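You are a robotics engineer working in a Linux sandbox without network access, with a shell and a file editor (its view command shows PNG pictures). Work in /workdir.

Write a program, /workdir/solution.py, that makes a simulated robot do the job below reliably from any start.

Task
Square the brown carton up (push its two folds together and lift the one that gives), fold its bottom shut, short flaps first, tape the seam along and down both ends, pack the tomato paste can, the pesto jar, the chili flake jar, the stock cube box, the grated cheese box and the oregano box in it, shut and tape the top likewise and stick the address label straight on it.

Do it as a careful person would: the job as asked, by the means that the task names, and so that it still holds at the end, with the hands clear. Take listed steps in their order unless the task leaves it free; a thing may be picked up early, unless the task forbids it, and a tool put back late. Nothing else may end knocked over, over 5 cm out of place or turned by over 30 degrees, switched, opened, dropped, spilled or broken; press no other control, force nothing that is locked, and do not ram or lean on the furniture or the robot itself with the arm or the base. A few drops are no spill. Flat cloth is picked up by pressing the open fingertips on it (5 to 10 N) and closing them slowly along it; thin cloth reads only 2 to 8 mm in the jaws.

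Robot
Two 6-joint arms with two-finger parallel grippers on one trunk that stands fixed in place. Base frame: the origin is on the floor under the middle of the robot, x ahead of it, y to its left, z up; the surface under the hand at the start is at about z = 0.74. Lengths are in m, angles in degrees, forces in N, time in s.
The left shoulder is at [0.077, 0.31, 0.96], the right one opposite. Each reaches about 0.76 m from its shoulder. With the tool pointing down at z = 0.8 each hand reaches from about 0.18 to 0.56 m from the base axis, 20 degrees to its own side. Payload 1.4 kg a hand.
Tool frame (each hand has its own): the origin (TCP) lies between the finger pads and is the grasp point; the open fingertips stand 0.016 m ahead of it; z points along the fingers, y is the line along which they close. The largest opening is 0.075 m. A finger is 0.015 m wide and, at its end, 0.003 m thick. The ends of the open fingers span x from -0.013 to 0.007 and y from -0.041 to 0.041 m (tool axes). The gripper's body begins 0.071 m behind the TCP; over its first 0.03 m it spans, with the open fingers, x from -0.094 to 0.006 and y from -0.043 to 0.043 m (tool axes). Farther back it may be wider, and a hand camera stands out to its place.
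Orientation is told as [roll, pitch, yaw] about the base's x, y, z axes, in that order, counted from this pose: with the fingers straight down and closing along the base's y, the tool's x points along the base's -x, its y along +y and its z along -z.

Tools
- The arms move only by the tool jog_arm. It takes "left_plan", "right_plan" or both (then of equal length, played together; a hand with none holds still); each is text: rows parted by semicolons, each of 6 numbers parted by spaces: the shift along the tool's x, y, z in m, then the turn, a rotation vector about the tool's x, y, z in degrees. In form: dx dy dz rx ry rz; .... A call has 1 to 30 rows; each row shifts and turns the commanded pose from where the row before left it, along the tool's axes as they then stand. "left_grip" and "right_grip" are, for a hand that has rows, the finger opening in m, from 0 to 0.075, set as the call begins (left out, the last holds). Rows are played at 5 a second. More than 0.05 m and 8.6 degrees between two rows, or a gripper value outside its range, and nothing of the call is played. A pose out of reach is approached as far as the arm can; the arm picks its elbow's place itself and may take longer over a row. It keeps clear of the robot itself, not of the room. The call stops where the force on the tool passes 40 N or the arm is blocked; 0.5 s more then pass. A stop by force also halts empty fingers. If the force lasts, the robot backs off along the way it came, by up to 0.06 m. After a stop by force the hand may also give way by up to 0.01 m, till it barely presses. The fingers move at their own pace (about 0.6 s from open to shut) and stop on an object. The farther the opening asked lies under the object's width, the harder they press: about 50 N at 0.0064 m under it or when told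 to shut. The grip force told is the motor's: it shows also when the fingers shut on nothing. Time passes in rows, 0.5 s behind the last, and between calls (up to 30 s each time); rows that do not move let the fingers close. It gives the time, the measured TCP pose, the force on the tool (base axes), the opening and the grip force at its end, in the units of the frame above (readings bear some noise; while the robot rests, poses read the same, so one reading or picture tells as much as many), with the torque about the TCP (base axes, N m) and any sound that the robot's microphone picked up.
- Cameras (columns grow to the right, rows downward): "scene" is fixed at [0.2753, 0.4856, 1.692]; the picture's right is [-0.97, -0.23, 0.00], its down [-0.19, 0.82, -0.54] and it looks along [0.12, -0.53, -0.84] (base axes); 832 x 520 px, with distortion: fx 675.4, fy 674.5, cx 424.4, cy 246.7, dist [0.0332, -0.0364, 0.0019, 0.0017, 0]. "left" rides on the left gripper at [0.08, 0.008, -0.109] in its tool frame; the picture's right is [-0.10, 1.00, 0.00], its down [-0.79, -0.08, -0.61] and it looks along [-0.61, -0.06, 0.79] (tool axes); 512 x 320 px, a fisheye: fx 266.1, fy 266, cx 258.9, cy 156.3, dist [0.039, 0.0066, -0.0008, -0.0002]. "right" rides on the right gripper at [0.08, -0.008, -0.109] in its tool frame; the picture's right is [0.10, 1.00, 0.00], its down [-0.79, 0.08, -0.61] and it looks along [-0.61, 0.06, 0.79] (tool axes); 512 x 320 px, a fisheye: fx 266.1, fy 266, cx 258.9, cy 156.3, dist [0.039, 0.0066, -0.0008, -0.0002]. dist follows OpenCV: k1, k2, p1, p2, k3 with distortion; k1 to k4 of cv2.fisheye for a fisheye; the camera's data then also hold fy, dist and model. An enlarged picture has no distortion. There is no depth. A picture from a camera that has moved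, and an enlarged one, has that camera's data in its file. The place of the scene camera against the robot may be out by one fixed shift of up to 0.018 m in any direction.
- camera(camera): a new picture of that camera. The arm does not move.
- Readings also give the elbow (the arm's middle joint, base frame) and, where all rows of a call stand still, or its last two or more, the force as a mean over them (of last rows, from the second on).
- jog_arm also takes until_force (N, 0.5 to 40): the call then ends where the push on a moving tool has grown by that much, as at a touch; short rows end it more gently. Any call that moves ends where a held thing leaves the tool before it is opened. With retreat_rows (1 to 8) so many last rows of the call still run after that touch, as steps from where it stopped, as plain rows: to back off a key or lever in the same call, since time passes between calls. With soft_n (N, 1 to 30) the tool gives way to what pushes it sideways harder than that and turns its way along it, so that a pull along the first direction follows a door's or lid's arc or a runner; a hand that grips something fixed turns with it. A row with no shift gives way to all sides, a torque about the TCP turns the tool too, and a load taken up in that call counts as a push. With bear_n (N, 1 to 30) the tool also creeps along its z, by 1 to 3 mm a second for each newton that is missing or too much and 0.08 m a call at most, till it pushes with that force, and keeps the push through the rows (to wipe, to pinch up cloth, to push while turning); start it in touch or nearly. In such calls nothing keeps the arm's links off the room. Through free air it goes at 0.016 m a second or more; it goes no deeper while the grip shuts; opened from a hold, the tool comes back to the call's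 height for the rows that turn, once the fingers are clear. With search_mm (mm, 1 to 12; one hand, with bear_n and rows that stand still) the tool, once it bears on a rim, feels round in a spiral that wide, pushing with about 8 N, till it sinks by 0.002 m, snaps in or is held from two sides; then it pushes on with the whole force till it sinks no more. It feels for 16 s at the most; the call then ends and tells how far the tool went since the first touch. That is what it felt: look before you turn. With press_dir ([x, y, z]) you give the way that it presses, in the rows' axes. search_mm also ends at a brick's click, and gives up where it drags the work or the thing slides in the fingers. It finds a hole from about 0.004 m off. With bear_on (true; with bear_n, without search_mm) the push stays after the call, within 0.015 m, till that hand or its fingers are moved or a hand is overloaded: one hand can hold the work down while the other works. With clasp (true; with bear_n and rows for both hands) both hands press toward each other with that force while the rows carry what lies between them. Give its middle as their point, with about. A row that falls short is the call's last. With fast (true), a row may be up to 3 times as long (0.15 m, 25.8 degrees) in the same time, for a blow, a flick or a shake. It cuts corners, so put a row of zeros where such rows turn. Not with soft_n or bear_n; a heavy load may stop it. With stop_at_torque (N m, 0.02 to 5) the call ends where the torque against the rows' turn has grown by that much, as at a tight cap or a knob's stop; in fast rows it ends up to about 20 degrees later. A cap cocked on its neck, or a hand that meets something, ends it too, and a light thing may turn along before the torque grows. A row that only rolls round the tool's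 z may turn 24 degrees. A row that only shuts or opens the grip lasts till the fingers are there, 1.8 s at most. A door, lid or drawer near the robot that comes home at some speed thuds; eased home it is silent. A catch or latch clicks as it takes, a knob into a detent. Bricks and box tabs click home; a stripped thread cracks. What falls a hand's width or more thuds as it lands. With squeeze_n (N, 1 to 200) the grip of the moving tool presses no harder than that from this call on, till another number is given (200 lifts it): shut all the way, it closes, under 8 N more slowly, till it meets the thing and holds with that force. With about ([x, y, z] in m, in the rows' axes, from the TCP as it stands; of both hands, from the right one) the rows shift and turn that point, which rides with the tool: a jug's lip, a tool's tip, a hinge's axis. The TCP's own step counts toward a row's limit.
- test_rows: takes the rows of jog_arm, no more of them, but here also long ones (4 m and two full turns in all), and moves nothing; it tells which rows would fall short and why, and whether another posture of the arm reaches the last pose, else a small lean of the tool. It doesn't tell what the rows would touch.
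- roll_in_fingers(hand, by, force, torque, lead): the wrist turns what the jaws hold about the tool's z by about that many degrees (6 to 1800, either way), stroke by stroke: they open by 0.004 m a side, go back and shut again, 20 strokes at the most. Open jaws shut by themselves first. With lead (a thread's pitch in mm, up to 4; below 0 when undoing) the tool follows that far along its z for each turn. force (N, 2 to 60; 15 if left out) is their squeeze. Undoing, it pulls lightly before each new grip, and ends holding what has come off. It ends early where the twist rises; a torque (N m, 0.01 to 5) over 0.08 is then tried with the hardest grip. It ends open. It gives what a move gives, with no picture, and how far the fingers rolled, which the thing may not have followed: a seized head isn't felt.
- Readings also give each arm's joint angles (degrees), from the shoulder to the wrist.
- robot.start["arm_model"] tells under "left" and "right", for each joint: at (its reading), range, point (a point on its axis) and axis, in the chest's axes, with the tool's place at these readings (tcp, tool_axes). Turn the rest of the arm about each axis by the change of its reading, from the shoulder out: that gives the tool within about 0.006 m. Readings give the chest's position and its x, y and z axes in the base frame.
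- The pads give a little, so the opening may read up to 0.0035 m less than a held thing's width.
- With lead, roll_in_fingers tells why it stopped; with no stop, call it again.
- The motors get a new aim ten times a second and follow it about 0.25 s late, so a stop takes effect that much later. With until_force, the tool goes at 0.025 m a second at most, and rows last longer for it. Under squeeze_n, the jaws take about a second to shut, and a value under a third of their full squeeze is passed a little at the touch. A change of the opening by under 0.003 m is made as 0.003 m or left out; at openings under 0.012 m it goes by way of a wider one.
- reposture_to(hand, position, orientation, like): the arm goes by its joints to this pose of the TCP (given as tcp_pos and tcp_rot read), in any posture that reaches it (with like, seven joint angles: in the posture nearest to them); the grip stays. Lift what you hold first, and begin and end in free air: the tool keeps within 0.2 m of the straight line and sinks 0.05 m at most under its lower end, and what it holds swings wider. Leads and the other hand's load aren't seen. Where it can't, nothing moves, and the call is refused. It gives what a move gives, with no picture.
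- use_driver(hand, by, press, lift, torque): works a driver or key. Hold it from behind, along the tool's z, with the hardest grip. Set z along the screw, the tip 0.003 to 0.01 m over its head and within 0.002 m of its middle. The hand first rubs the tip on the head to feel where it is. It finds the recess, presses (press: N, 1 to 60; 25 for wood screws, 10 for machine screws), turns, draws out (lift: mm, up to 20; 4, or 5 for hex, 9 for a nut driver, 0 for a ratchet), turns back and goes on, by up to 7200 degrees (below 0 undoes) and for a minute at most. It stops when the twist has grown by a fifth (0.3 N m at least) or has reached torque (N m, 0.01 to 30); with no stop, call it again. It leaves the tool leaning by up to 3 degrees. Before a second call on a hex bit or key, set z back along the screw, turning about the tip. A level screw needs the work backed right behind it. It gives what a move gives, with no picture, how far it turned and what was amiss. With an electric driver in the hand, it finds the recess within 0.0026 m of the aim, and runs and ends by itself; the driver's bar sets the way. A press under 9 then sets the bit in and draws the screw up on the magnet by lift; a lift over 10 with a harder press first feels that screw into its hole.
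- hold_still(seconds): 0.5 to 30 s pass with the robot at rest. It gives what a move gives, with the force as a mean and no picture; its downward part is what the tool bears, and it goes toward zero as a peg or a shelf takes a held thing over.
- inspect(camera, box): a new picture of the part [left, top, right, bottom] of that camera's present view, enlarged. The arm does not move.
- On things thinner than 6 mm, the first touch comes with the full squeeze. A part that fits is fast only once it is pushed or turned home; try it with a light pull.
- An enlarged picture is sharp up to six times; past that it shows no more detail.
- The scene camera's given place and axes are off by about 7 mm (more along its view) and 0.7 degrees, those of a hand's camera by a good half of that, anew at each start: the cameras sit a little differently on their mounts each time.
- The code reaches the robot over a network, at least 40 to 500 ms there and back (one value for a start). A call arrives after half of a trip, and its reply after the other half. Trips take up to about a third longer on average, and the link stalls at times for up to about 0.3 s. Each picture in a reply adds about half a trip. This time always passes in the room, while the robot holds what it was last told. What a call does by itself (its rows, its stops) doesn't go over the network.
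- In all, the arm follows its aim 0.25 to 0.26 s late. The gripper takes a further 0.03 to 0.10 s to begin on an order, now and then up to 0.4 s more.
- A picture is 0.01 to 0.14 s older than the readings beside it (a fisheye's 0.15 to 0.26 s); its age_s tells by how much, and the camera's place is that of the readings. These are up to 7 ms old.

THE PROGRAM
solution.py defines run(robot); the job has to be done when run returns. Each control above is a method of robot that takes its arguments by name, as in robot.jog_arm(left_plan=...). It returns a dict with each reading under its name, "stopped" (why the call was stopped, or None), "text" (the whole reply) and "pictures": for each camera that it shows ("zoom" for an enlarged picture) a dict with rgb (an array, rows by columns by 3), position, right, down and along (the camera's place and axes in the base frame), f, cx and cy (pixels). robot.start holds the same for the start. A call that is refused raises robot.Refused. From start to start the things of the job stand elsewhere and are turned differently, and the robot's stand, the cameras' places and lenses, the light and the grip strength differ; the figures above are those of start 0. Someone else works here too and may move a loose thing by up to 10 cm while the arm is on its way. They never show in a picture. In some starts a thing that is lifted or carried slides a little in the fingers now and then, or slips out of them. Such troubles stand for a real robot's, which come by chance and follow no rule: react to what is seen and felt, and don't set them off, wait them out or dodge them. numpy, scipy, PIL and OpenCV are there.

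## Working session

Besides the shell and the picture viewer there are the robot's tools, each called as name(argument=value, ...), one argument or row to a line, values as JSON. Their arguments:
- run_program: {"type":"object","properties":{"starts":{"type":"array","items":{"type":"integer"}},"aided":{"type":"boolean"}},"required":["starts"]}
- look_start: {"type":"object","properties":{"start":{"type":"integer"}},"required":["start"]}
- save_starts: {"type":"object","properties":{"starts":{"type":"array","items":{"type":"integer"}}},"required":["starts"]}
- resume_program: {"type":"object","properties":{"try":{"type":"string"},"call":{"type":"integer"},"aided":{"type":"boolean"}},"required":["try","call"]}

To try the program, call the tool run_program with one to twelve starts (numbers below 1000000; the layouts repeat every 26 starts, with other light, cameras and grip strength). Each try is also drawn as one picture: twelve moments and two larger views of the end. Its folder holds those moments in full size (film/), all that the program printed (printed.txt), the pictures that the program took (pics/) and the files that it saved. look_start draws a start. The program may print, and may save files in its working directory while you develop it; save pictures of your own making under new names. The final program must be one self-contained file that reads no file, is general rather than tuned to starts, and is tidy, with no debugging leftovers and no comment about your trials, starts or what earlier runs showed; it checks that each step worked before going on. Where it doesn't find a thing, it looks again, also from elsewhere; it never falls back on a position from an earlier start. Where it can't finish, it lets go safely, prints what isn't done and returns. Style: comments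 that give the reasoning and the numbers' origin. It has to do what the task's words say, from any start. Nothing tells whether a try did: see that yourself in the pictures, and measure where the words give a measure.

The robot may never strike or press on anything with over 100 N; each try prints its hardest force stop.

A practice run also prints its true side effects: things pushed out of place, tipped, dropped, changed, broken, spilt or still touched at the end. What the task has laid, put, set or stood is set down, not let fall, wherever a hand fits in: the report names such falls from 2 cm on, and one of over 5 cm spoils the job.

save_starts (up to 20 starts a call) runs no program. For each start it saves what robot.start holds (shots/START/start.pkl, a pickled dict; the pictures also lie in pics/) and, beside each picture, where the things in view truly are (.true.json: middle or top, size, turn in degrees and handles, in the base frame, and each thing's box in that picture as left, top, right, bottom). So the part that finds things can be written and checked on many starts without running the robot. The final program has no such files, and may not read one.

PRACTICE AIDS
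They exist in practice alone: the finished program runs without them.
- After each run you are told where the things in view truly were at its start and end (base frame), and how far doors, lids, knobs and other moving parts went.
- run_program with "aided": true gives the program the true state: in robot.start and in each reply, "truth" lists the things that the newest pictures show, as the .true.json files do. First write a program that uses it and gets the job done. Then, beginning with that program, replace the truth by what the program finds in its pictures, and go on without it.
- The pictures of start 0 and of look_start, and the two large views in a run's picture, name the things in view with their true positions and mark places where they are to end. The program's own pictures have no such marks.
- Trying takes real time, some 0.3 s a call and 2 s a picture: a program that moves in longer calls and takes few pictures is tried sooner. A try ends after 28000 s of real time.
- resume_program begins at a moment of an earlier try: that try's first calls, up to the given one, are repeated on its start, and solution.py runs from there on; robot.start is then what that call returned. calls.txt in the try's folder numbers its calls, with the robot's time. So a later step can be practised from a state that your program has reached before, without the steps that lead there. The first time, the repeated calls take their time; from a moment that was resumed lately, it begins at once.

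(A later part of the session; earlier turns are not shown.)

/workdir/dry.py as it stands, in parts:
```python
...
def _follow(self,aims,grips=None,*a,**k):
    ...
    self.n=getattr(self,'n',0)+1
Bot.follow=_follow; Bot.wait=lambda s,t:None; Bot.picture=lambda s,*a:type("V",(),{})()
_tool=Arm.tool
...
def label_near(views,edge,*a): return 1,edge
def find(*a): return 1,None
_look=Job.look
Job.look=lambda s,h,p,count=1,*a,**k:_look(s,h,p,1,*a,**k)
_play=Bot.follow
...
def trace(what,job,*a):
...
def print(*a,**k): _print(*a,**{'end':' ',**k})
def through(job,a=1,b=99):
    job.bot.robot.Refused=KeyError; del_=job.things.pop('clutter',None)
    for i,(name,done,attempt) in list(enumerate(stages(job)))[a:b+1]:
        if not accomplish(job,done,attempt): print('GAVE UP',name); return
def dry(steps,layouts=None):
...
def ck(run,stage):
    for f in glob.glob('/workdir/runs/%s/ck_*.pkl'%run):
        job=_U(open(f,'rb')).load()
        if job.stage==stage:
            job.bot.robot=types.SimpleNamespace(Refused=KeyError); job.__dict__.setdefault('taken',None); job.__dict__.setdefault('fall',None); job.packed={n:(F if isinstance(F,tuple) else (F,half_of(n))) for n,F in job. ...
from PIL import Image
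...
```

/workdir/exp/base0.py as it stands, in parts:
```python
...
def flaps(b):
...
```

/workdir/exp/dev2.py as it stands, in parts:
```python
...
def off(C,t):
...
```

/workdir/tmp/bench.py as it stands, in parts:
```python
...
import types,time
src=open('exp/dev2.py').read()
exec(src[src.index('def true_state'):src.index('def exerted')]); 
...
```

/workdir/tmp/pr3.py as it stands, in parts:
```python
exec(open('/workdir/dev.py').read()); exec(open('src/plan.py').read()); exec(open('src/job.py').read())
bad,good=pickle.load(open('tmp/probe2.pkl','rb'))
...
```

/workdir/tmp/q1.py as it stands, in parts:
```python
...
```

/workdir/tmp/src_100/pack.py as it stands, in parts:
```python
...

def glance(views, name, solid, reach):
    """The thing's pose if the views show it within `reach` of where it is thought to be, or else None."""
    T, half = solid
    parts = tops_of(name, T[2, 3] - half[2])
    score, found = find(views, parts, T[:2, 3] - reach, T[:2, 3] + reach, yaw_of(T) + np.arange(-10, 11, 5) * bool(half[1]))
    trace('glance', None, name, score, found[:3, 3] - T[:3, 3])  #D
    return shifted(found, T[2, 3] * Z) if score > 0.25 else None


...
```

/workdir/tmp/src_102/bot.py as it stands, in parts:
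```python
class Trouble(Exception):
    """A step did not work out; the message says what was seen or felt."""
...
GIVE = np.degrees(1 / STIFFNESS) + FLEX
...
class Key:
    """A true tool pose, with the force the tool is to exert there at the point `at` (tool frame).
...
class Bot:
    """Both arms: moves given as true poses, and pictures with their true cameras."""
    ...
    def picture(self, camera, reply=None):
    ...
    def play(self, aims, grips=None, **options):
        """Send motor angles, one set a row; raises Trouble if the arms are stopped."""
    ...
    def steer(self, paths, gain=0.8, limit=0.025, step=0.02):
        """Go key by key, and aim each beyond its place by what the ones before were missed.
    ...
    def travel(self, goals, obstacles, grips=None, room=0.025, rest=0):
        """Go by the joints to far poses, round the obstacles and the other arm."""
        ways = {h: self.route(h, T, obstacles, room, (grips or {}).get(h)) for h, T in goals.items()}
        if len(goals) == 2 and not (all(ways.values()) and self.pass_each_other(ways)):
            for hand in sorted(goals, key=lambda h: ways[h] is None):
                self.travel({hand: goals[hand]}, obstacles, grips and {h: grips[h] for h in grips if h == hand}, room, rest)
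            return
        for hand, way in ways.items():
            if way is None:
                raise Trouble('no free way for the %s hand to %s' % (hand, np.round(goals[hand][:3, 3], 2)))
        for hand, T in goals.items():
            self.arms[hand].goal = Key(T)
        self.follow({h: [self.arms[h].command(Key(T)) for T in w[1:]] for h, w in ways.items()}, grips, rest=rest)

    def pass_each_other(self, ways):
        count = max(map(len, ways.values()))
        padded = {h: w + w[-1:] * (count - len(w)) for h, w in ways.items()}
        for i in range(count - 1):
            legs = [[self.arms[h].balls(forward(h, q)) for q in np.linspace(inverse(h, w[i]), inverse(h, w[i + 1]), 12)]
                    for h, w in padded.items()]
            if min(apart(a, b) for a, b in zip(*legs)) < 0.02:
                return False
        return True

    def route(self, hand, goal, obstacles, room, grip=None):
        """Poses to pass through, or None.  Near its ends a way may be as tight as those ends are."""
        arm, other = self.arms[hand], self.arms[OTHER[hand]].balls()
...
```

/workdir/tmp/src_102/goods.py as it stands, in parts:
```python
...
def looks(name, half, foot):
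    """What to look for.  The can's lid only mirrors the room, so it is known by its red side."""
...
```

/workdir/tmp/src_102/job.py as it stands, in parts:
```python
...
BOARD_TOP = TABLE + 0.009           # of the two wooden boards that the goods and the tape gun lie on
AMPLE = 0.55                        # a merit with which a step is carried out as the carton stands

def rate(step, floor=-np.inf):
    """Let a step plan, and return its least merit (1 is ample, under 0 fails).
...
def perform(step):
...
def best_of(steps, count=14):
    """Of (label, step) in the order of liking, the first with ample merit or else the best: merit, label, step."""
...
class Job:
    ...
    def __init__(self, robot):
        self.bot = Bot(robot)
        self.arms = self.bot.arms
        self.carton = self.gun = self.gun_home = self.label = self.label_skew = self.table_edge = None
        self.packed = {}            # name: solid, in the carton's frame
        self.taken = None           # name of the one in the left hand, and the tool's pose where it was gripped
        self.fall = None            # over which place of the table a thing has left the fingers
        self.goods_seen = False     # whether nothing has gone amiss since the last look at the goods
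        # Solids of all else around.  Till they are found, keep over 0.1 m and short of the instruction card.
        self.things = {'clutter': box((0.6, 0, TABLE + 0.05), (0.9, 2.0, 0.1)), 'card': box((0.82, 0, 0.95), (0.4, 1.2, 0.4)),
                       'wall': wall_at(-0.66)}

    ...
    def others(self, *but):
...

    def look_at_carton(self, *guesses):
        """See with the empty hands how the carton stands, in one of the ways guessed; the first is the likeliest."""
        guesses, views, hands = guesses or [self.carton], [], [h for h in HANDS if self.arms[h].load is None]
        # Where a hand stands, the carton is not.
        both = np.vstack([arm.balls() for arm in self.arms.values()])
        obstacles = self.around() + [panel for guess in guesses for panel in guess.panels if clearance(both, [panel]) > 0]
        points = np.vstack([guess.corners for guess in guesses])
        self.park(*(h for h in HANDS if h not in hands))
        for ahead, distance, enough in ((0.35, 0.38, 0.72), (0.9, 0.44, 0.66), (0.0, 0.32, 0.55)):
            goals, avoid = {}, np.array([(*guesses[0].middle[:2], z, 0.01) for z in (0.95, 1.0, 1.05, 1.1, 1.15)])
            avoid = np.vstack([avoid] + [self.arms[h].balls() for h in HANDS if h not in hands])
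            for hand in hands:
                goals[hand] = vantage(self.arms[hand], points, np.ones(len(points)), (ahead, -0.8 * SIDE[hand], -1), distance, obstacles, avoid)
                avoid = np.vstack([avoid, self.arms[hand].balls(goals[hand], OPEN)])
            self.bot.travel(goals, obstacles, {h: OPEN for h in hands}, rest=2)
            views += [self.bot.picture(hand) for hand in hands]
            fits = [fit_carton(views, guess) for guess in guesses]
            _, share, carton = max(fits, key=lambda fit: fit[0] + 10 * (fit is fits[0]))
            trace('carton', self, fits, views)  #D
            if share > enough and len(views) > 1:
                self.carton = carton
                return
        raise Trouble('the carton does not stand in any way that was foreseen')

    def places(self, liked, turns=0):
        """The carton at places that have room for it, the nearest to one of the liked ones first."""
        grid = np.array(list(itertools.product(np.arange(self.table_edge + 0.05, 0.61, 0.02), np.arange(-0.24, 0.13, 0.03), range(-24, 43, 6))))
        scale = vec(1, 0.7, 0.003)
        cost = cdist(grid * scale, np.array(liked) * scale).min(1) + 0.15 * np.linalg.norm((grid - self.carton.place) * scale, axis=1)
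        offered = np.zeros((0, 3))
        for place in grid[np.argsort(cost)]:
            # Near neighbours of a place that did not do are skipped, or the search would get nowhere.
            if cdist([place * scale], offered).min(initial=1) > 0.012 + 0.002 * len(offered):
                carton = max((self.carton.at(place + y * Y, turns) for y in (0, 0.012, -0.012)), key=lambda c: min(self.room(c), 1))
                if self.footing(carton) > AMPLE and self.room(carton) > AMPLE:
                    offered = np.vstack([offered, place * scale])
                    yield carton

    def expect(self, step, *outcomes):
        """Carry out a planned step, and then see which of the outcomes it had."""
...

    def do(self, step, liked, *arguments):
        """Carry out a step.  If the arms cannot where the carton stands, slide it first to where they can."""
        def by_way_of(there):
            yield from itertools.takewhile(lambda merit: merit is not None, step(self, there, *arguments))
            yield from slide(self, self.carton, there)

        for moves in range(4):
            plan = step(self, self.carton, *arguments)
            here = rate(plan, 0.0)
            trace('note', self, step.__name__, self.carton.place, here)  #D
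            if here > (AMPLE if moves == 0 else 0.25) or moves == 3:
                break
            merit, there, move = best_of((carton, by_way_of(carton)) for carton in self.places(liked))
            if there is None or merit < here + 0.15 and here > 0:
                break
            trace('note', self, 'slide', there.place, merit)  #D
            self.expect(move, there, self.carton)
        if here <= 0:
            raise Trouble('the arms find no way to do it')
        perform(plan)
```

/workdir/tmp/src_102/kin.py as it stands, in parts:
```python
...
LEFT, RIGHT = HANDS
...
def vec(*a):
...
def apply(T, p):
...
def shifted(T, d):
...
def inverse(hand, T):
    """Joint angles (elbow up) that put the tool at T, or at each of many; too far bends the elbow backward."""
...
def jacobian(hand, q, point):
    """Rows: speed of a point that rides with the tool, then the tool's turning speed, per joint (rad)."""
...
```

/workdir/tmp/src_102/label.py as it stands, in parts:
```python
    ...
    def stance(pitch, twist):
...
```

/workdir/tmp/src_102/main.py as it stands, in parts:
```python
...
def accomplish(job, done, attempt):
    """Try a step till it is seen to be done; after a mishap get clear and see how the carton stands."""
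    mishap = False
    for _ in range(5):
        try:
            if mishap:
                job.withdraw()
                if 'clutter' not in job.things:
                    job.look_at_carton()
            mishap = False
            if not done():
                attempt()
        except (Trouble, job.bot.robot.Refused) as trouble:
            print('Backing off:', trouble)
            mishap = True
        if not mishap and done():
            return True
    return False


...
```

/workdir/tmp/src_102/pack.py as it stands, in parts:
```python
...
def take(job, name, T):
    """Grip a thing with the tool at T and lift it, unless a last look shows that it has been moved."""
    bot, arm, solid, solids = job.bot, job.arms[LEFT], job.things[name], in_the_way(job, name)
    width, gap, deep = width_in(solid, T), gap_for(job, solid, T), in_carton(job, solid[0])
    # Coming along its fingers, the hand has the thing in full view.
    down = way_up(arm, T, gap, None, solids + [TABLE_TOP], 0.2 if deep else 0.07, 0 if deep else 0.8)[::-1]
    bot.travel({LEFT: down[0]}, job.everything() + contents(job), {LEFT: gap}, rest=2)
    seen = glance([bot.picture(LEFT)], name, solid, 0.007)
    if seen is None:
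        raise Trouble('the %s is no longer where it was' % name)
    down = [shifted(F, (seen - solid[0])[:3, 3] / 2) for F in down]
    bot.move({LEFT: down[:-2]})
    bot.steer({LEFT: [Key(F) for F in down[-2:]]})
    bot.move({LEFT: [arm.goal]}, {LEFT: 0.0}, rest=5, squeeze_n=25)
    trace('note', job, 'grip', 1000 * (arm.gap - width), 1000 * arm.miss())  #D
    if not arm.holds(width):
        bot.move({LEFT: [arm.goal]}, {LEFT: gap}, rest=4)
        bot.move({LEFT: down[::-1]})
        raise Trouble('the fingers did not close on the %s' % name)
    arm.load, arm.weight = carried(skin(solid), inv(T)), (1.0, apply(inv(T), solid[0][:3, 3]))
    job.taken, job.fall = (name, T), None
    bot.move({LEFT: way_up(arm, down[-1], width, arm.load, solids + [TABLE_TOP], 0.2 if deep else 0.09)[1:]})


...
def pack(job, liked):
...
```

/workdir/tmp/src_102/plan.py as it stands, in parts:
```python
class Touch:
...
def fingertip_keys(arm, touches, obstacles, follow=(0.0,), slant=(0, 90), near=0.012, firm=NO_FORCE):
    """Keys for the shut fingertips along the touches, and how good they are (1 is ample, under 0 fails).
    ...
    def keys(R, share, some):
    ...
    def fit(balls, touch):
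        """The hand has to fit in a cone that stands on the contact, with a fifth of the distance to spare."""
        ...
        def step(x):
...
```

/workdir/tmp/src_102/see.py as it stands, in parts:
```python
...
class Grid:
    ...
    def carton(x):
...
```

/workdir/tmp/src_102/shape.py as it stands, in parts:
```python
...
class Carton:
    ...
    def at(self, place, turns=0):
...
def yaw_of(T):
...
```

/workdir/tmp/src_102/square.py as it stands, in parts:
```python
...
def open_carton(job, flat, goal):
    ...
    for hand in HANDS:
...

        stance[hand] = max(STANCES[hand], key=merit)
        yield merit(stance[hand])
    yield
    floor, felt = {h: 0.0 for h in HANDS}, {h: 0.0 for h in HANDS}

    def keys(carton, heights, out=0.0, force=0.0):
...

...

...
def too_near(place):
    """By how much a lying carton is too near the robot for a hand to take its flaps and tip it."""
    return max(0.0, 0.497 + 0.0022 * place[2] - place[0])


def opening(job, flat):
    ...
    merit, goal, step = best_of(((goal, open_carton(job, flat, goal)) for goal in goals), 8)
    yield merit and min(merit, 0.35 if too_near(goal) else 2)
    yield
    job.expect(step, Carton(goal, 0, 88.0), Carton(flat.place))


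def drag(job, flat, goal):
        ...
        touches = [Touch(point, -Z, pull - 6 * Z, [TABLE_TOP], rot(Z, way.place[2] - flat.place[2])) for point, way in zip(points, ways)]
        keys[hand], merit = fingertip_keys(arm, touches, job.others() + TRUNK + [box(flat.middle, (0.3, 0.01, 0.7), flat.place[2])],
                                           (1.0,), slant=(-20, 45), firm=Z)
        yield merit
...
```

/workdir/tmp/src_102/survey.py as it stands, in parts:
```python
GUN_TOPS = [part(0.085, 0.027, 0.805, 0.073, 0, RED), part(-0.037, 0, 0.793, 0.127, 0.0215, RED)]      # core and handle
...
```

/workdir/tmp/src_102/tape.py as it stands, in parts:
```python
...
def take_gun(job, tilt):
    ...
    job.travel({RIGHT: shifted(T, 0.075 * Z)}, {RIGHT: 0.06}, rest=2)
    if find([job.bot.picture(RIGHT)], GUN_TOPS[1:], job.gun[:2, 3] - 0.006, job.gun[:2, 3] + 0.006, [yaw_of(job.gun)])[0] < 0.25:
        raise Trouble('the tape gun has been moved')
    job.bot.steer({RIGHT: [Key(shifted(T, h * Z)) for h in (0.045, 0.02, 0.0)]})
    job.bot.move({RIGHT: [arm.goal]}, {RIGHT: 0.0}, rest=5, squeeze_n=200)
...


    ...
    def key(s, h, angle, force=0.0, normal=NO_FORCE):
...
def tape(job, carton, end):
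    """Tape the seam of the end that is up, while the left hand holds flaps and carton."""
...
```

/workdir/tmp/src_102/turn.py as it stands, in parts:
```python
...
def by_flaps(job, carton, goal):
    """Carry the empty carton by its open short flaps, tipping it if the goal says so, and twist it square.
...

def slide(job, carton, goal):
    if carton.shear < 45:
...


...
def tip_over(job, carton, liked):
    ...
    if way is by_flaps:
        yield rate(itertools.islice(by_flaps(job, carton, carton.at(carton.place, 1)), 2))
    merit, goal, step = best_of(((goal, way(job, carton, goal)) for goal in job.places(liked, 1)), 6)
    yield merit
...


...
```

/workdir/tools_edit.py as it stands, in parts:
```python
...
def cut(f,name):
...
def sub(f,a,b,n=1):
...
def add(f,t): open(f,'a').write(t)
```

```bash
cd /workdir && cat tools_edit.py && grep -n "default_rng\|rng" src/*.py | cut -c1-150; cat src/flaps.py src/label.py; sed -n 60,90p src/survey.py
```

```text
import re
def cut(f,name):
    s=open(f).read(); i=s.index('def %s('%name); m=re.search(r'\n\n\n(?=def |[A-Z#])',s[i:])
    s=s[:i].rstrip('\n')+'\n'+(s[i+m.start()+1:] if m else ''); open(f,'w').write(s)
def sub(f,a,b,n=1):
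    s=open(f).read(); assert a in s,(f,a); open(f,'w').write(s.replace(a,b) if n==0 else s.replace(a,b,n))
def add(f,t): open(f,'a').write(t)
src/bot.py:269:        rng, trees = np.random.default_rng(0), ([[inverse(hand, start)]], [[inverse(hand, goal)]])
src/bot.py:280:                around = near[rng.integers(len(near))][-1] if rng.random() < 0.7 else inverse(hand, parked(hand))
src/bot.py:281:                target = np.clip(around + rng.normal(size=6) * JOINT_STEP * rng.choice((2, 6)), Q_LOW + 6, Q_HIGH - 6)
src/fit.py:37:    x, rng = x0 if start is None else start, np.random.default_rng(0)
src/fit.py:52:            x = x + sigma * vote(J, score, here, rng)
src/fit.py:83:def vote(J, score, here, rng):
src/fit.py:88:    tries = rng.normal(size=(3000, J.shape[1])) - here
src/fit.py:95:        tries = np.vstack([best, np.repeat(best, 60, 0) + spread * rng.normal(size=(1200, J.shape[1]))])
src/pack.py:145:        tries = np.random.default_rng(0).uniform(-1, 1, (1500, 4)) * (0.09, 0.055, 35, 35) - (along / 1000, across / 1000, yaw, lean)
src/plan.py:73:    rng = np.random.default_rng(0)
src/plan.py:75:        R = from_rotvec(rng.normal(size=3) * spread) @ best[1]
src/see.py:10:    far = np.random.default_rng(0).uniform(*distances, (len(R), 1))
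src/see.py:162:    rng, scale = np.random.default_rng(0), vec(0.05, 0.05, 10)
src/see.py:163:    tries = rng.normal(size=(1500, 3))
src/see.py:170:        tries = np.vstack([best, np.repeat(best, 40, 0) + spread * rng.normal(size=(480, 3))])


SET = 0.6                           # share of a fold that a crease keeps
CREASE = 1.6                        # N m that a metre of crease takes to fold
HEEL = vec(-0.095, 0, -0.042)       # the fingers' rear corner, tool frame


def flap_pushes(carton, wall, end, angles, aside=NO_SHIFT, reach=0.066):
    """The touches that fold a flap through these angles, `reach` from its crease and `aside` from its middle."""
    moments = CREASE * (LENGTH if wall in LONG else WIDTH) * np.interp(angles - angles[0], (0, 10, 50), (0, 0.65, 1))
    touches = []
    for angle, moment in zip(angles, moments):
        state = carton.folded([wall], end, angle)
        F = state.flap(wall, end)[0]
        push = end * F[:3, 1]
        touches.append(Touch(apply(F, (0, -end * BOARD / 2, reach - FLAP / 2)) + aside, push, moment / reach * push,
                             state.panels, rot(F[:3, 0], -angle * end)))
    return touches


def flap_keys(job, hand, touches, obstacles=()):
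    return fingertip_keys(job.arms[hand], touches, job.around() + list(obstacles), (0, 0.3, 0.6), slant=(-20, 90), near=0.025)


def before(keys, touches, i=0):
    return eased(keys[i], -0.016 * touches[i].push)


def let_rise(keys, touches, i):
    """Back along a push as far as its moment i, and away from the flap."""
    return [eased(key) for key in keys[i:][::-1]] + [before(keys, touches, i)]


def fold(job, carton, walls, end, angle):
    """Fold two opposite flaps in to that angle and let them take a set.

    The carton slides, tips and shears at a fraction of the force that a flap needs, so both hands
    push at once, each on the middle of its flap.  They go as for a square carton, and so draw it square.
    """
    walls, square = sorted(walls, key=lambda wall: -carton.flap(wall, end)[0][1, 3]), carton.sheared(90.0)
    starts = [carton.angle(wall, end) for wall in walls]
    advance = (angle - min(starts)) * np.linspace(0, 1, 14) ** 1.25
    one, other = (carton.panels[3 * WALLS.index(wall)][0][:3, 3] for wall in walls)
    fence = pose(carton.middle + 0.22 * Z, axes(Z, x=one - other)), vec(0.001, 0.1, 0.15)       # keeps the hands apart
    keys, touches, back = {}, {}, {}
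    for hand, wall, start in zip(HANDS, walls, starts):
        angles = np.minimum(start + advance, angle)
        touches[hand] = flap_pushes(square, wall, end, angles)
        touches[hand][0].boxes = square.panels + carton.panels
        keys[hand], merit = flap_keys(job, hand, touches[hand], [fence])
        yield merit
        back[hand] = let_rise(keys[hand], touches[hand], np.argmax(angles > SET * angle - 12))
    yield

    def push():
        job.travel({h: before(keys[h], touches[h]).T for h in HANDS}, {h: 0.0 for h in HANDS})
        job.bot.steer(keys)
        trace('spy', job)  #D
        job.bot.wait(9)
        job.bot.move(back)
        yield

    job.expect(push(), square.folded(walls, end, SET * angle), carton)


def close_top(job, carton):
    """Fold the long top flaps over the short ones, which spring up too far for them to pass.

    The right hand holds both short flaps down, one under its fingertips and one under their heel, till
    the left has the far flap part way over them; then it folds the near flap against the left's hold.
    """
    bot, right = job.bot, job.arms[RIGHT]
    near, far = sorted(LONG, key=lambda wall: carton.flap(wall, TOP)[0][0, 3])
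    flat = carton.folded(SHORT, TOP, 92)

    def hold(aside, lean, height, force=0.0):
        R = rot(Z, carton.place[2] + 90) @ rot(X, lean) @ rot(Y, -39) @ np.diag([1.0, -1.0, -1.0])
        point = carton.middle + (HEIGHT / 2 - BOARD / 2 + height) * Z + aside * carton.across
        return key_at(point, R, (vec(-0.005, 0, 0.016) + HEEL) / 2, -force * Z)

    sweep = [carton.folded([wall], TOP, angle).flap(wall, TOP) for wall, angle in ((far, 0), (far, 15), (far, 30), (far, 42), (near, -8))]
    merit, *stance = max((min(min(right.margin(hold(*stance, h, 12)) / 12, clearance(right.balls(hold(*stance, h).T, 0), sweep) / 0.015)
                              for h in (-0.012, 0.05)), *stance)
                         for stance in itertools.product(np.arange(-0.04, 0, 0.005), range(-24, 1, 4)))
    yield merit
    holder = functools.partial(hold, *stance)
    far_pushes = flap_pushes(flat, far, TOP, vec(0, 4, 10, 17, 25, 33, 42, 52, 62, 72, 82, 90), 0.015 * carton.along)
    for touch in far_pushes[:7]:
        touch.avoid = np.vstack([right.balls(holder(h).T, 0) for h in (-0.012, 0.04)])
    far_pushes[-1].boxes = far_pushes[-1].boxes + [flat.folded([near], TOP, a).flap(near, TOP) for a in (30, 50, 70)]
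    far_pushes[-1].force = -12 * Z
    far_keys, merit = flap_keys(job, LEFT, far_pushes)
    yield merit
    near_pushes = flap_pushes(flat.folded([far], TOP, 90), near, TOP, 90 * np.linspace(0, 1, 10) ** 1.25, -0.015 * carton.along)
    for touch in near_pushes:
        touch.avoid = job.arms[LEFT].balls(far_keys[-1].T, 0)
    near_keys, merit = flap_keys(job, RIGHT, near_pushes)
    yield merit
    yield

    def push():
        job.travel({RIGHT: holder(0.11).T, LEFT: before(far_keys, far_pushes).T}, {h: 0.0 for h in HANDS})
        bot.move({RIGHT: [holder(0.05)]})
        bot.steer({RIGHT: [holder(*moment) for moment in ((0.045, 0), (0.03, 3), (0.015, 5.5), (0, 7), (-0.009, 8), (-0.009, 8))]})
        bot.steer({LEFT: far_keys[:7]})
        trace('spy', job)  #D
        job.carton = flat.folded([far], TOP, 42)
        bot.move({RIGHT: [holder(0.0, 5), holder(0.02), holder(0.11)]})
        job.travel({RIGHT: before(near_keys, near_pushes).T})
        bot.steer({LEFT: far_keys[6:]})
        bot.steer({RIGHT: near_keys})
        trace('spy', job)  #D
        bot.wait(8)
        bot.move({LEFT: let_rise(far_keys, far_pushes, 6), RIGHT: let_rise(near_keys, near_pushes, 5)})
        yield

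    job.expect(push(), flat.folded(LONG, TOP, SET * 90), carton)


LABEL_LENGTH, LABEL_WIDTH, LABEL_HEIGHT = 0.114, 0.076, TABLE + 0.075
BITE = 0.012                        # of the 0.02 that overhang the feeder's bar
# The pinched edge's way along and over the label: in to it and, peeling, up and back.
TO_LABEL, PEEL = ((-0.035, 0.015), (-0.025, 0), (-0.02, 0), (-0.008, 0), (0, 0)), ((-0.002, 0.02), (-0.012, 0.035), (-0.03, 0.06), (-0.05, 0.1))
# The label is stiff, and shutting jaws tilt its end to their own slant: so they shut by steps as they rise with it.
PINCH, PINCH_GAPS = ((0.001, 0.004), (0.002, 0.009), (0.003, 0.012)), (0.013, 0.007, 0.0)
# Likewise over its place on the carton.  It hangs from the fingers, and its far end takes hold at 0.075.
LAYING = ((0.035, 0.11), (0.035, 0.095), (0.035, 0.085), (0.034, 0.075), (0.026, 0.06), (0.017, 0.045), (0.01, 0.03), (0.006, 0.018))
AWAY = ((-0.01, 0.02), (-0.03, 0.03), (-0.04, 0.06))


def pinches(edge, way, pitch, twist):
    """Keys with the label between the fingertips; `edge` is the middle of its near edge, x along it."""
    R = edge[:3, :3] @ rot(Y, pitch) @ rot(Z, -twist) @ np.column_stack([Y, Z, X])
    return [key_at(apply(edge, (x + BITE, 0, z)), R, TIP) for x, z in way]


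def label_place(carton):
    """As on the instruction card: lengthwise in the middle of the near long flap."""
    return pose(carton.middle + (HALF[2] + 0.001) * Z - LABEL_LENGTH / 2 * carton.along - 0.042 * carton.across, rot(Z, carton.place[2] + 90))


def label_near(views, edge, reach, angles=(0,)):
    """Score and pose of the label, looked for round the one with that edge."""
    middle = apply(edge, (LABEL_LENGTH / 2, 0, 0))
    return find(views, [part(0, 0, middle[2], LABEL_LENGTH, LABEL_WIDTH, WHITE)], middle[:2] - reach, middle[:2] + reach, yaw_of(edge) + np.array(angles))


def peel_label(job, pitch, twist):
    bot, taking = job.bot, pinches(job.label, TO_LABEL, pitch, twist)
    job.travel({RIGHT: taking[0].T}, {RIGHT: 0.022}, rest=2)
    bot.steer({RIGHT: taking[1:]}, step=0.01)
    trim = apply(job.arms[RIGHT].goal.T, TIP) - apply(taking[-1].T, TIP)
    for key, gap in zip(pinches(shifted(job.label, trim), PINCH, pitch, twist), PINCH_GAPS):
        bot.move({RIGHT: [key]})
        bot.close(RIGHT, gap)
    job.arms[RIGHT].load = np.zeros((0, 4))
    bot.move({RIGHT: pinches(job.label, PEEL, pitch, twist)}, step=0.006)


def stick_label(job, carton):
    """The right hand peels the label off and lays it; the left pins it down and then presses it on all along."""
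    bot, left, right, place = job.bot, job.arms[LEFT], job.arms[RIGHT], label_place(carton)

    def ease(keys, gap, solids):
        return min(min(right.margin(key) / 10, clearance(arm_balls(RIGHT, key.T, gap), solids) / 0.005, 1) for key in keys)

    def stance(pitch, twist):
        return min(ease(pinches(job.label, TO_LABEL[::4] + PEEL[-1:], pitch, twist), 0.022, job.around('label', 'feeder') + carton.panels),
                   ease(pinches(place, LAYING[::7] + AWAY[1:], 35, twist), 0.012, job.around() + carton.panels)) - abs(twist) / 200

    merit, pitch, twist = max(((stance(*option), *option) for option in itertools.product((32, 38, 26), (0, 10, 20, 30, -10, -20))), key=first)
    yield merit
    laying = pinches(place, LAYING, 35, twist)
    touches = [Touch(apply(place, (x, 0, 0)), -Z, -7 * Z, carton.panels) for x in (0.07, 0.05, 0.025, 0.008, 0.1)]
    touches[0].avoid = arm_balls(RIGHT, laying[-1].T, 0.012)
    (pin, *dabs), merit = fingertip_keys(left, touches, job.around())
    yield merit
    yield
    trace('note', job, 'label', pitch, twist)  #D
    job.park(LEFT)
    if right.load is None:
        peel_label(job, pitch, twist)
    right.load = np.array([(*apply(inv(right.goal.T), apply(right.goal.T, (0, 0, 0.035)) - drop * Z), 0.03) for drop in (0, 0.04)])
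    job.travel({RIGHT: laying[0].T}, rest=2)
    right.load = right.load[:0]
    bot.steer({RIGHT: laying[1:]}, step=0.01)
    bot.travel({LEFT: eased(pin, 0.03 * Z).T}, job.everything(), {LEFT: 0.0})
    bot.move({LEFT: [eased(pin, -0.002 * Z), pin]}, step=0.008)
    right.load = None
    bot.move({RIGHT: [right.goal]}, {RIGHT: 0.012}, rest=3)
    bot.move({RIGHT: pinches(place, AWAY, 35, twist)}, step=0.005)
    job.park(RIGHT)
    for dab in dabs:
        bot.move({LEFT: [eased(left.goal), eased(left.goal, 0.015 * Z), eased(dab, 0.015 * Z), eased(dab, -0.002 * Z), dab]}, step=0.008)
    bot.move({LEFT: [eased(left.goal), eased(left.goal, 0.04 * Z)]})
    job.park(LEFT)
def label_carton(job, liked):
    """Stick the label on, unless an earlier try has left it there, and see how straight it lies."""
    def on_carton():
        place = label_place(job.carton)
        views = job.look(RIGHT, apply(place, [(x, y, 0) for x in (0, 0.114) for y in (-0.04, 0.04)]), 2, distance=0.26)
        score, T = label_near(views, place, 0.05, range(-30, 31, 2))
        trace('note', job, 'label seen', score, wrap(yaw_of(T) - yaw_of(place), 180))  #D
        job.label_skew = abs(wrap(yaw_of(T) - yaw_of(place), 180)) if score > 0.3 else None

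    if job.arms[RIGHT].load is None:
        points = apply(job.label, [(x, y, 0) for x in (0, 0.057, 0.114) for y in (-0.05, 0.05)])
        try:
            find_label(job, job.look(RIGHT, points, 2, distance=0.26), points[:, :2].mean(0) - 0.13, points[:, :2].mean(0) + 0.13)
        except Trouble:
            return on_carton()
    job.do(stick_label, liked)
    job.look_at_carton()
    on_carton()
    views = {}
    for hand, low, high in ((RIGHT, (0.25, -0.72), (0.7, -0.25)), (LEFT, (0.28, 0.08), (0.72, 0.48))):
        views[hand] = [v for v in earlier if v.hand == hand]
        views[hand] += job.look(hand, area(low, high, TABLE + 0.05), 4, distance=0.33)
        job.park(hand)
    both = views[LEFT] + views[RIGHT]
    # The table's edge runs across in front of the robot, and the card leans back from its foot 0.5 m behind that.
    job.table_edge = job.seek(LEFT, 'edge of the table', both, [part(0, 0, TABLE, 0, 0.9)], (0.15, -0.12), (0.42, -0.08))[0, 3]
    foot = job.seek(LEFT, 'instruction card', both, [part(0, 0, TABLE + 0.002, 0, 0.42)],
                    (job.table_edge + 0.42, -0.3), (job.table_edge + 0.57, 0.2), range(-20, 21, 2), enough=0.45)
    job.things['card'] = foot @ pose(TABLE * Z, rot(Y, 25)) @ pose((0.02, 0, 0.15)), vec(0.02, 0.22, 0.15)
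    job.park(LEFT)
    find_gun(job, views[RIGHT])
    find_label(job, views[RIGHT])
    find_board(job, RIGHT, 'gun board', views[RIGHT], (0.33, 0.15), apply(job.gun, (0.05, -0.016, 0))[:2], 0.11,
               yaw_of(job.gun) + np.arange(-32, 33, 4))
    T, half = job.things['gun board']
    job.things['wall'] = wall_at(min(-0.66, apply(T, half * CORNERS)[:, 1].min() - 0.05))
    job.park(RIGHT)
    find_goods(job, views[LEFT], (0.25, 0.0), (0.75, 0.55))
    find_board(job, LEFT, 'goods board', views[LEFT], (0.29, 0.2), np.mean([job.things[n][0][:2, 3] for n in GOODS], 0), 0.05,
               range(-32, 33, 4))
    del job.things['clutter']
```

```bash
cd /workdir && head -22 src/kin.py && cat > tmp/e1.py <<'E'
import sys; sys.path.insert(0,'/workdir')
from tools_edit import *
sub('src/bot.py',"        rng, trees = np.random.default_rng(0), ([[inverse(hand, start)]], [[inverse(hand, goal)]])","        trees = [[inverse(hand, start)]], [[inverse(hand, goal)]]")
sub('src/bot.py','rng.','CHANCE.',0)
sub('src/fit.py',"    x, rng = x0 if start is None else start, np.random.default_rng(0)","    x = x0 if start is None else start")
sub('src/fit.py',', rng)',')',0); sub('src/fit.py','rng.','CHANCE.',0)
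sub('src/pack.py','np.random.default_rng(0)','CHANCE')
sub('src/plan.py','    rng = np.random.default_rng(0)\n',''); sub('src/plan.py','rng.','CHANCE.',0)
sub('src/see.py','    rng, scale = np.random.default_rng(0), vec(0.05, 0.05, 10)\n    tries = rng.normal(size=(1500, 3))','    scale, tries = vec(0.05, 0.05, 10), CHANCE.normal(size=(1500, 3))')
sub('src/see.py','np.random.default_rng(0)','CHANCE'); sub('src/see.py','rng.','CHANCE.',0)
sub('src/bot.py','''        ways = {h: self.route(h, T, obstacles, room, (grips or {}).get(h)) for h, T in goals.items()}
''','''        shutting = {h: grip for h, grip in (grips or {}).items() if grip < self.arms[h].gap - 0.02}
        if shutting:
            self.play({h: [self.arms[h].aim] * 2 for h in shutting}, shutting)
        ways = {h: self.route(h, T, obstacles, room, (grips or {}).get(h)) for h, T in goals.items()}
''')
sub('src/bot.py','''            if way is None:
                raise''','''            if way is None and room > 0.015:
                return self.travel(goals, obstacles, grips, 0.012, rest)
            if way is None:
                raise''')
sub('src/square.py','(1.0,), slant=(-20, 45), firm=Z)','(1.0,), slant=(22, 55), firm=Z)')
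sub('src/square.py','''        keys[hand], merit = fingertip_keys(arm, touches, job.others()''','''        # Slanted fingers give way to a top that is higher than thought; upright ones would jam on it.
        keys[hand], merit = fingertip_keys(arm, touches, job.others()''')
add('src/find.py','''

def confirm(views, parts, T, reach, turns=(0,)):
    """The pose within `reach` of T at which the views show the parts; None if they do not, or better farther off."""
    (score, found), (rival, _) = (find(views, parts, T[:2, 3] - r, T[:2, 3] + r, yaw_of(T) + np.array(turns)) for r in (reach, 0.035))
    trace('glance', None, '%d' % (100 * rival), score, found[:3, 3] - T[:3, 3])  #D
    return shifted(found, T[2, 3] * Z) if score > max(0.22, 0.85 * rival) else None
''')
cut('src/goods.py','glance')
add('src/goods.py','''

def glance(views, name, solid, reach):
    T, half = solid
    return confirm(views, looks(name, half, T[2, 3] - half[2]), T, reach, range(-10, 11, 5) if half[1] else (0,))
''')
sub('src/pack.py','''        raise Trouble('the %s is no longer where it was' % name)
    down = [shifted(F, (seen - solid[0])[:3, 3] / 2) for F in down]
''','''        job.doubt(name, solid[0])
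    else:
        down = [shifted(F, (seen - solid[0])[:3, 3] / 2) for F in down]
''')
sub('src/tape.py','''    if find([job.bot.picture(RIGHT)], GUN_TOPS[1:], job.gun[:2, 3] - 0.006, job.gun[:2, 3] + 0.006, [yaw_of(job.gun)])[0] < 0.25:
        raise Trouble('the tape gun has been moved')
    job.bot.steer({RIGHT: [Key(shifted(T, h * Z)) for h in (0.045, 0.02, 0.0)]})''','''    if confirm([job.bot.picture(RIGHT)], GUN_TOPS[1:], job.gun, 0.006) is None:
        job.doubt('tape gun', job.gun)
    job.bot.steer({RIGHT: [Key(shifted(T, h * Z)) for h in (0.045, 0.02, 0.0)]}, step=0.012)''')
sub('src/job.py','''        self.goods_seen = False''','''        self.doubted = {}           # name: where a last look before gripping did not show it
        self.setbacks = []          # where the carton stood each time that the present step failed
        self.goods_seen = False''')
sub('src/job.py','''    def look_at_carton(''','''    def doubt(self, name, T):
        """A last look has not shown the thing at T: give up, unless it has been found there again since it last did not."""
        before, self.doubted[name] = self.doubted.get(name), T[:3, 3]
        if before is None or np.linalg.norm(before - T[:3, 3]) > 0.008:
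            raise Trouble('the %s is no longer where it was' % name)

    def look_at_carton(''')
s=open('src/job.py').read(); i=s.index('    def do(self')
s=s[:i]+'''    def balked(self, carton):
        """Whether the present step has failed twice with the carton standing so."""
        return sum(np.linalg.norm((place - carton.place) * PLACE_SCALE) < 0.025 for place in self.setbacks) > 1

    def do(self, step, liked, *arguments):
        """Carry out a step.  If the arms cannot where the carton stands, slide it first to where they can."""
        def by_way_of(there):
            yield from itertools.takewhile(lambda merit: merit is not None, step(self, there, *arguments))
            yield from slide(self, self.carton, there)

        enough = AMPLE
        for moves in range(5):
            plan = step(self, self.carton, *arguments)
            here = min(rate(plan, 0.0), 0.1 if self.balked(self.carton) else 2)
            trace('note', self, step.__name__, self.carton.place, here)  #D
            if here > enough or moves == 4:
                break
            merit, there, move = best_of(((carton, by_way_of(carton)) for carton in self.places(liked) if not self.balked(carton)),
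                                         14 * (1 + len(self.setbacks)))
            if there is None or merit < here + 0.15 and here > 0:
                break
            trace('note', self, 'slide', there.place, merit)  #D
            self.expect(move, there, self.carton)
            if np.linalg.norm((there.place - self.carton.place) * PLACE_SCALE) < 0.025:
                enough = 0.25
        if here <= 0:
            raise Trouble('the arms find no way to do it')
        perform(plan)
'''
s=s.replace("        scale = vec(1, 0.7, 0.003)\n","").replace('* scale','* PLACE_SCALE')
s=s.replace("AMPLE = 0.55 ","PLACE_SCALE = vec(1, 0.7, 0.003)    # how much x, y and a degree of turn count when places are compared\nAMPLE = 0.55 ")
open('src/job.py','w').write(s)
sub('src/main.py','''    mishap = False
    for _ in range(5):''','''    mishap, job.setbacks = False, []
    for _ in range(6):''')
sub('src/main.py','''            return True
''','''            return True
        if job.carton:
            job.setbacks.append(job.carton.place)
''')
sub('exp/dev2.py',"job.__dict__.setdefault('taken',None);","job.__dict__.setdefault('doubted',{}); job.__dict__.setdefault('setbacks',[]); job.__dict__.setdefault('taken',None);")
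sub('dry.py',"job.__dict__.setdefault('taken',None);","job.__dict__.setdefault('doubted',{}); job.__dict__.setdefault('setbacks',[]); job.__dict__.setdefault('taken',None);")
sub('dry.py',"def find(*a): return 1,None\n","def find(*a): return 1,None\ndef confirm(v,p,T,*a): return T\n")
sub('dry.py',"Bot.follow=_follow;","Bot.play=lambda s,a,g=None,**k:_follow(s,a,g); Bot.follow=_follow;")
sub('exp/dev2.py',"        if not accomplish(job,done,attempt)","        CHANCE.bit_generator.state=np.random.default_rng(0).bit_generator.state\n        if not accomplish(job,done,attempt)")
E
python3 tmp/e1.py
```

```text
import functools
import itertools
import math
import numpy as np
import cv2
from scipy.spatial.transform import Rotation
from scipy.optimize import least_squares, minimize
from scipy.spatial.distance import cdist

X, Y, Z = np.eye(3)
DOWN = np.diag([-1.0, 1.0, -1.0])      # tool axes with the fingers straight down
HANDS = ('left', 'right')
LEFT, RIGHT = HANDS
SIDE = {LEFT: 1.0, RIGHT: -1.0}
OTHER = {LEFT: RIGHT, RIGHT: LEFT}
ORIENTATIONS = Rotation.random(16000, random_state=0).as_matrix()


def vec(*a):
    return np.array(a, float)
```

```bash
cd /workdir && python3 - <<'E'
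from tools_edit import *
sub('src/kin.py',"ORIENTATIONS = ","CHANCE = np.random.default_rng(0)     # for all searches by chance, so that a second one goes other ways\nORIENTATIONS = ")
E
python3 tmp/q1.py; cat > tmp/q3.py <<'E'
exec(open('/workdir/dry.py').read())
_fk=fingertip_keys
def fingertip_keys(arm,touches,*a,**k):
    keys,m=_fk(arm,touches,*a,**k)
    if k.get('firm') is not None and m>0:
        def give(key):
            q=inverse(arm.hand,key.T); J=jacobian(arm.hand,q,apply(key.T,key.at))[2]; return 1000*J@(np.radians(GIVE)*J)
        print('[%s %.2f give %.2f q3 %.0f]'%(arm.hand[0],m,min(map(give,keys)),inverse(arm.hand,keys[0].T)[2]))
    return keys,m
if sys.argv[1]=='0':
    job=ck('102_start75',1); through(job,1,2); print('\n')
dry(lambda job:through(job,1,2))
E
./par2.sh tmp/q3.py | cut -c1-260
```

```text
things {'card': (array([ 0.745, -0.078,  0.867]), array([0.02, 0.22, 0.15])), 'wall': (array([ 0.5, -0.8,  1.1]), array([0.8, 0.1, 0.5]))} 0.2010000000000004 
 tip_ov (51,-13,20) 0.60; tumble (27,2,0) 0.60; 
NONE left [ 0.315 -0.066  0.86 ] gap 0.03 clear [0.03  0.046 0.047 0.347 0.492 0.292 0.296 0.194 0.384 0.243 0.327 0.237 0.259 0.292 0.231 0.352 0.242 0.198 0.109 0.196 0.034 0.101 0.192 0.021 0.146 0.199 0.108 0.246
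 0.239 0.214] apart 0.100 body 0.007 margin 8.0 [ 75.238  52.584  77.911  70.17  167.169 113.579] from [  5.542  32.644 100.641  29.534  16.722  83.556] 5s 
 openin (38,0,-18) 0.35; [l 2.00 give 1.68 q3 122] [r 2.00 give 1.60 q3 137] slide (49,0,0) 0.68; openin (49,0,0) 0.68; tip_ov (49,0,-6) 0.61; tumble (43,-6,0) 0.61; 
 0 openin (39,-21,-4) -0.56; [l 2.00 give 2.50 q3 94] [r 2.00 give 0.96 q3 126] [l 2.00 give 2.50 q3 94] [r 2.00 give 1.06 q3 116] slide (48,-18,-6) 0.35; openin (48,-18,-6) 0.35; tip_ov (48,-18,-6) 0.59; tumble (42,-7,-6) 0.59; 6s
1 openin (47,-15,7) 0.35; [l 2.00 give 2.27 q3 89] [r 2.00 give 1.72 q3 100] slide (49,-14,0) 0.91; openin (49,-14,0) 0.91; tip_ov (49,-14,-6) 0.74; tumble (43,-6,0) 0.74; 4s
2 openin (46,-22,-13) 0.93; tip_ov (46,-22,-19) 0.74; tumble (43,-6,0) 0.74; 3s
3 openin (50,0,-9) -0.94; [l 2.00 give 1.91 q3 100] [r 2.00 give 1.75 q3 72] [l 2.00 give 1.87 q3 100] [r 2.00 give 1.81 q3 103] slide (49,3,0) 0.90; openin (49,3,0) 0.90; tip_ov (49,3,-6) 0.30; tumble (43,-6,0) 0.30; 16s
4 openin (49,-3,0) -1.43; [l 2.00 give 2.26 q3 104] [r 2.00 give 1.58 q3 102] slide (55,-4,-6) 0.75; openin (55,-4,-6) 0.75; tip_ov (53,-4,-6) 0.74; tumble (43,-6,0) 0.74; 6s
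5 openin (44,-17,28) 0.35; [l 1.75 give 3.20 q3 113] [r 1.77 give 1.55 q3 107] slide (50,-18,0) 0.95; openin (50,-18,0) 0.95; tip_ov (50,-18,0) 0.74; tumble (42,-9,0) 0.74; 4s
6 openin (44,0,4) -1.58; [l 2.00 give 1.75 q3 109] [r 2.00 give 1.43 q3 109] [l 2.00 give 1.31 q3 108] [r 2.00 give 1.39 q3 111] slide (50,-1,6) 0.58; openin (50,-1,6) 0.58; tip_ov (50,-1,0) 0.74; tumble (42,-6,0) 0.74; 6s
7 openin (46,-20,5) 0.35; [l 1.99 give 2.92 q3 89] [r 2.00 give 1.13 q3 99] slide (50,-21,0) 0.93; openin (50,-21,0) 0.93; tip_ov (50,-21,0) 0.74; tumble (42,-6,0) 0.74; 5s
8 openin (48,-19,-8) 0.35; [l 2.00 give 2.63 q3 69] [r 2.00 give 1.12 q3 101] slide (49,-18,0) 0.67; openin (49,-18,0) 0.90; tip_ov (49,-18,-6) 0.74; tumble (43,-6,0) 0.74; 5s
9 openin (51,-9,19) -2.07; [l 2.00 give 2.68 q3 106] [r 2.00 give 1.60 q3 87] slide (50,-8,0) 0.73; openin (50,-8,0) 0.84; tip_ov (50,-8,0) 0.74; tumble (42,-6,0) 0.74; 5s
10 openin (45,-1,25) 0.35; [l 2.00 give 1.81 q3 126] [r 2.00 give 1.84 q3 75] [l 2.00 give 2.30 q3 132] [r 2.00 give 1.57 q3 92] slide (50,-3,0) 0.93; openin (50,-3,0) 0.93; tip_ov (50,-3,0) 0.74; tumble (42,-6,0) 0.74; 4s
11 openin (45,-17,-6) 0.02; [l 2.00 give 2.19 q3 84] [r 2.00 give 1.24 q3 117] slide (49,-15,0) 0.96; openin (49,-15,0) 0.96; tip_ov (49,-15,-6) 0.74; tumble (43,-6,0) 0.74; 5s
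12 openin (50,-5,25) 0.35; [l 2.00 give 2.53 q3 116] [r 2.00 give 1.71 q3 71] [l 2.00 give 2.48 q3 117] [r 2.00 give 1.63 q3 77] slide (52,-6,0) 0.61; openin (52,-6,0) 0.61; tip_ov (52,-6,0) 0.74; tumble (42,-6,0) 0.74; 5s
13 openin (47,-19,35) 0.35; [l 2.00 give 2.22 q3 96] [r 0.82 give 1.94 q3 78] [l 2.00 give 2.70 q3 96] [r 1.22 give 2.17 q3 87] tip_ov (49,-19,29) 0.74; tumble (42,-7,0) 0.74; 5s
14 openin (36,-12,2) 0.35; [l 2.00 give 2.09 q3 120] [r 2.00 give 1.21 q3 136] slide (50,-15,0) 0.93; openin (50,-15,0) 0.93; tip_ov (50,-15,0) 0.74; tumble (42,-6,0) 0.74; 4s
15 openin (51,-4,9) 0.93; tip_ov (51,-4,3) 0.74; tumble (43,-6,0) 0.74; 5s
16 openin (49,-12,-11) 0.11; [l 2.00 give 2.17 q3 80] [r 2.00 give 1.52 q3 107] slide (49,-11,-6) 0.57; openin (49,-11,-6) 0.57; tip_ov (49,-11,-6) 0.74; tumble (43,-6,0) 0.74; 6s
17 openin (50,-8,8) 0.94; tip_ov (50,-8,2) 0.74; tumble (44,-6,0) 0.74; 5s
18 openin (48,-4,11) 0.35; [l 2.00 give 1.94 q3 97] [r 2.00 give 1.73 q3 101] [l 2.00 give 1.83 q3 109] [r 2.00 give 1.76 q3 75] slide (48,-4,-12) 0.95; openin (48,-4,-12) 0.95; tip_ov (48,-4,-12) 0.71; tumble (42,-6,0) 0.71; 6s
19 openin (50,-2,1) -0.52; [l 2.00 give 1.99 q3 88] [r 2.00 give 1.86 q3 98] slide (46,-2,-12) 0.75; openin (46,-2,-12) 0.75; tip_ov (46,-2,-18) 0.27; tumble (44,-6,0) 0.27; 17s
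20 openin (48,-17,26) 0.35; [l 1.93 give 2.58 q3 94] [r 1.76 give 2.04 q3 70] [l 2.00 give 2.69 q3 97] [r 1.86 give 2.05 q3 79] slide (52,-18,0) 0.88; openin (52,-18,0) 0.90; tip_ov (52,-18,0) 0.84; tumble (42,-7,0) 0.84; 4s
21 openin (43,-7,4) 0.35; [l 2.00 give 1.84 q3 108] [r 2.00 give 1.20 q3 100] [l 2.00 give 2.08 q3 107] [r 2.00 give 1.24 q3 113] slide (46,-7,-12) 0.95; openin (46,-7,-12) 0.95; tip_ov (46,-7,-18) 0.71; tumble (42,-6,0) 0.71; 4s
22 openin (51,-6,-12) 0.90; tip_ov (51,-6,-12) 0.71; tumble (44,-6,0) 0.71; 3s
24 openin (39,-8,0) 0.33; [l 2.00 give 1.75 q3 120] [r 2.00 give 1.57 q3 130] [l 2.00 give 1.88 q3 121] [r 2.00 give 1.40 q3 131] tip_ov (42,-8,-6) -0.73; Backing off: the arms find no way to do it tip_ov (42,-8,-6) -0.73; Backing off: the arms find no way to 
```

```bash
cd /workdir && python3 - <<'E'
from tools_edit import *
sub('src/turn.py','''        yield rate(itertools.islice(by_flaps(job, carton, carton.at(carton.place, 1)), 2))
''','''        yield first_hold(job, carton)
''')
sub('src/turn.py','''def slide(job''','''def first_hold(job, carton):
    """Merit of beginning to tip a lying carton by its flaps."""
    return rate(itertools.islice(by_flaps(job, carton, carton.at(carton.place, 1)), 2))


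def slide(job''')
sub('src/square.py','''    yield merit(stance[hand])
    yield
''','''    yield merit(stance[hand])
    yield max(first_hold(job, square), 0.02)
    yield
''')
sub('src/square.py','''    yield merit and min(merit, 0.35 if too_near(goal) else 2)
''','''    yield merit
''')
sub('src/square.py','''By how much a lying carton is too near''','''By about how much a lying carton is too near''')
E
sed -i 's/^        print(.\[%s %.2f give.*$/        pass/' tmp/q3.py; time ./par2.sh tmp/q3.py | cut -c1-200
```

```text
openin (38,0,-18) 0.02; slide (49,0,0) 0.61; openin (49,0,0) 0.61; tip_ov (49,0,-6) 0.61; tumble (43,-6,0) 0.61; 
 0 openin (39,-21,-4) -0.56; slide (48,-18,-6) 0.58; openin (48,-18,-6) 0.58; tip_ov (48,-18,-6) 0.59; tumble (42,-7,-6) 0.59; 5s
1 openin (47,-15,7) 0.62; tip_ov (50,-15,1) 0.62; tumble (43,-6,0) 0.62; 4s
2 openin (46,-22,-13) 0.74; tip_ov (46,-22,-19) 0.74; tumble (43,-6,0) 0.74; 3s
3 openin (50,0,-9) -0.94; slide (49,3,0) 0.74; openin (49,3,0) 0.74; tip_ov (52,3,0) 0.74; tumble (43,-6,0) 0.74; 5s
4 openin (49,-3,0) -1.43; slide (55,-4,-6) 0.74; openin (55,-4,-6) 0.74; tip_ov (53,-4,-6) 0.74; tumble (43,-6,0) 0.74; 7s
5 openin (44,-17,28) 0.70; tip_ov (46,-21,22) 0.71; tumble (42,-9,0) 0.71; 4s
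6 openin (44,0,4) -1.58; slide (50,-1,6) 0.58; openin (50,-1,6) 0.58; tip_ov (50,-1,0) 0.74; tumble (42,-6,0) 0.74; 6s
7 openin (46,-20,5) 0.40; slide (50,-21,0) 0.74; openin (50,-21,0) 0.74; tip_ov (50,-21,0) 0.74; tumble (42,-6,0) 0.74; 5s
8 openin (48,-19,-8) 0.69; tip_ov (48,-19,-8) 0.69; tumble (43,-6,0) 0.69; 3s
9 openin (51,-9,19) -2.07; slide (50,-8,0) 0.73; openin (50,-8,0) 0.74; tip_ov (50,-8,0) 0.74; tumble (42,-6,0) 0.74; 5s
10 openin (45,-1,25) 0.63; tip_ov (48,3,19) 0.61; tumble (42,-6,0) 0.61; 5s
11 openin (45,-17,-6) 0.02; slide (49,-15,0) 0.74; openin (49,-15,0) 0.74; tip_ov (49,-15,-6) 0.74; tumble (43,-6,0) 0.74; 4s
12 openin (50,-5,25) 0.74; tip_ov (52,-5,19) 0.74; tumble (42,-6,0) 0.74; 3s
13 openin (47,-19,35) 0.55; slide (50,-18,24) 0.70; openin (50,-18,24) 0.70; tip_ov (53,-18,18) 0.69; tumble (42,-7,0) 0.74; 6s
14 openin (36,-12,2) 0.02; slide (50,-15,0) 0.74; openin (50,-15,0) 0.74; tip_ov (50,-15,0) 0.74; tumble (42,-6,0) 0.74; 6s
15 openin (51,-4,9) 0.74; tip_ov (51,-4,3) 0.74; tumble (43,-6,0) 0.74; 4s
16 openin (49,-12,-11) 0.11; slide (49,-11,-6) 0.57; openin (49,-11,-6) 0.57; tip_ov (49,-11,-6) 0.74; tumble (43,-6,0) 0.74; 4s
17 openin (50,-8,8) 0.74; tip_ov (50,-8,2) 0.74; tumble (44,-6,0) 0.74; 4s
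18 openin (48,-4,11) 0.57; tip_ov (50,-4,5) 0.57; tumble (42,-6,0) 0.57; 3s
19 openin (50,-2,1) -0.52; slide (46,-2,-12) 0.70; openin (46,-2,-12) 0.70; tip_ov (49,-2,-12) 0.71; tumble (44,-6,0) 0.71; 6s
20 openin (48,-17,26) 0.70; tip_ov (50,-17,20) 0.69; tumble (42,-7,0) 0.69; 3s
21 openin (43,-7,4) 0.02; slide (46,-7,-12) 0.70; openin (46,-7,-12) 0.70; tip_ov (46,-7,-18) 0.71; tumble (42,-6,0) 0.71; 7s
22 openin (51,-6,-12) 0.70; tip_ov (51,-6,-12) 0.71; tumble (44,-6,0) 0.71; 3s
24 openin (39,-8,0) 0.02; slide (45,-9,-18) 0.45; openin (45,-9,-18) 0.45; tip_ov (45,-9,-24) 0.71; tumble (43,-6,0) 0.71; 12s
real	1m7.860s
user	2m5.110s
sys	0m0.946s
```

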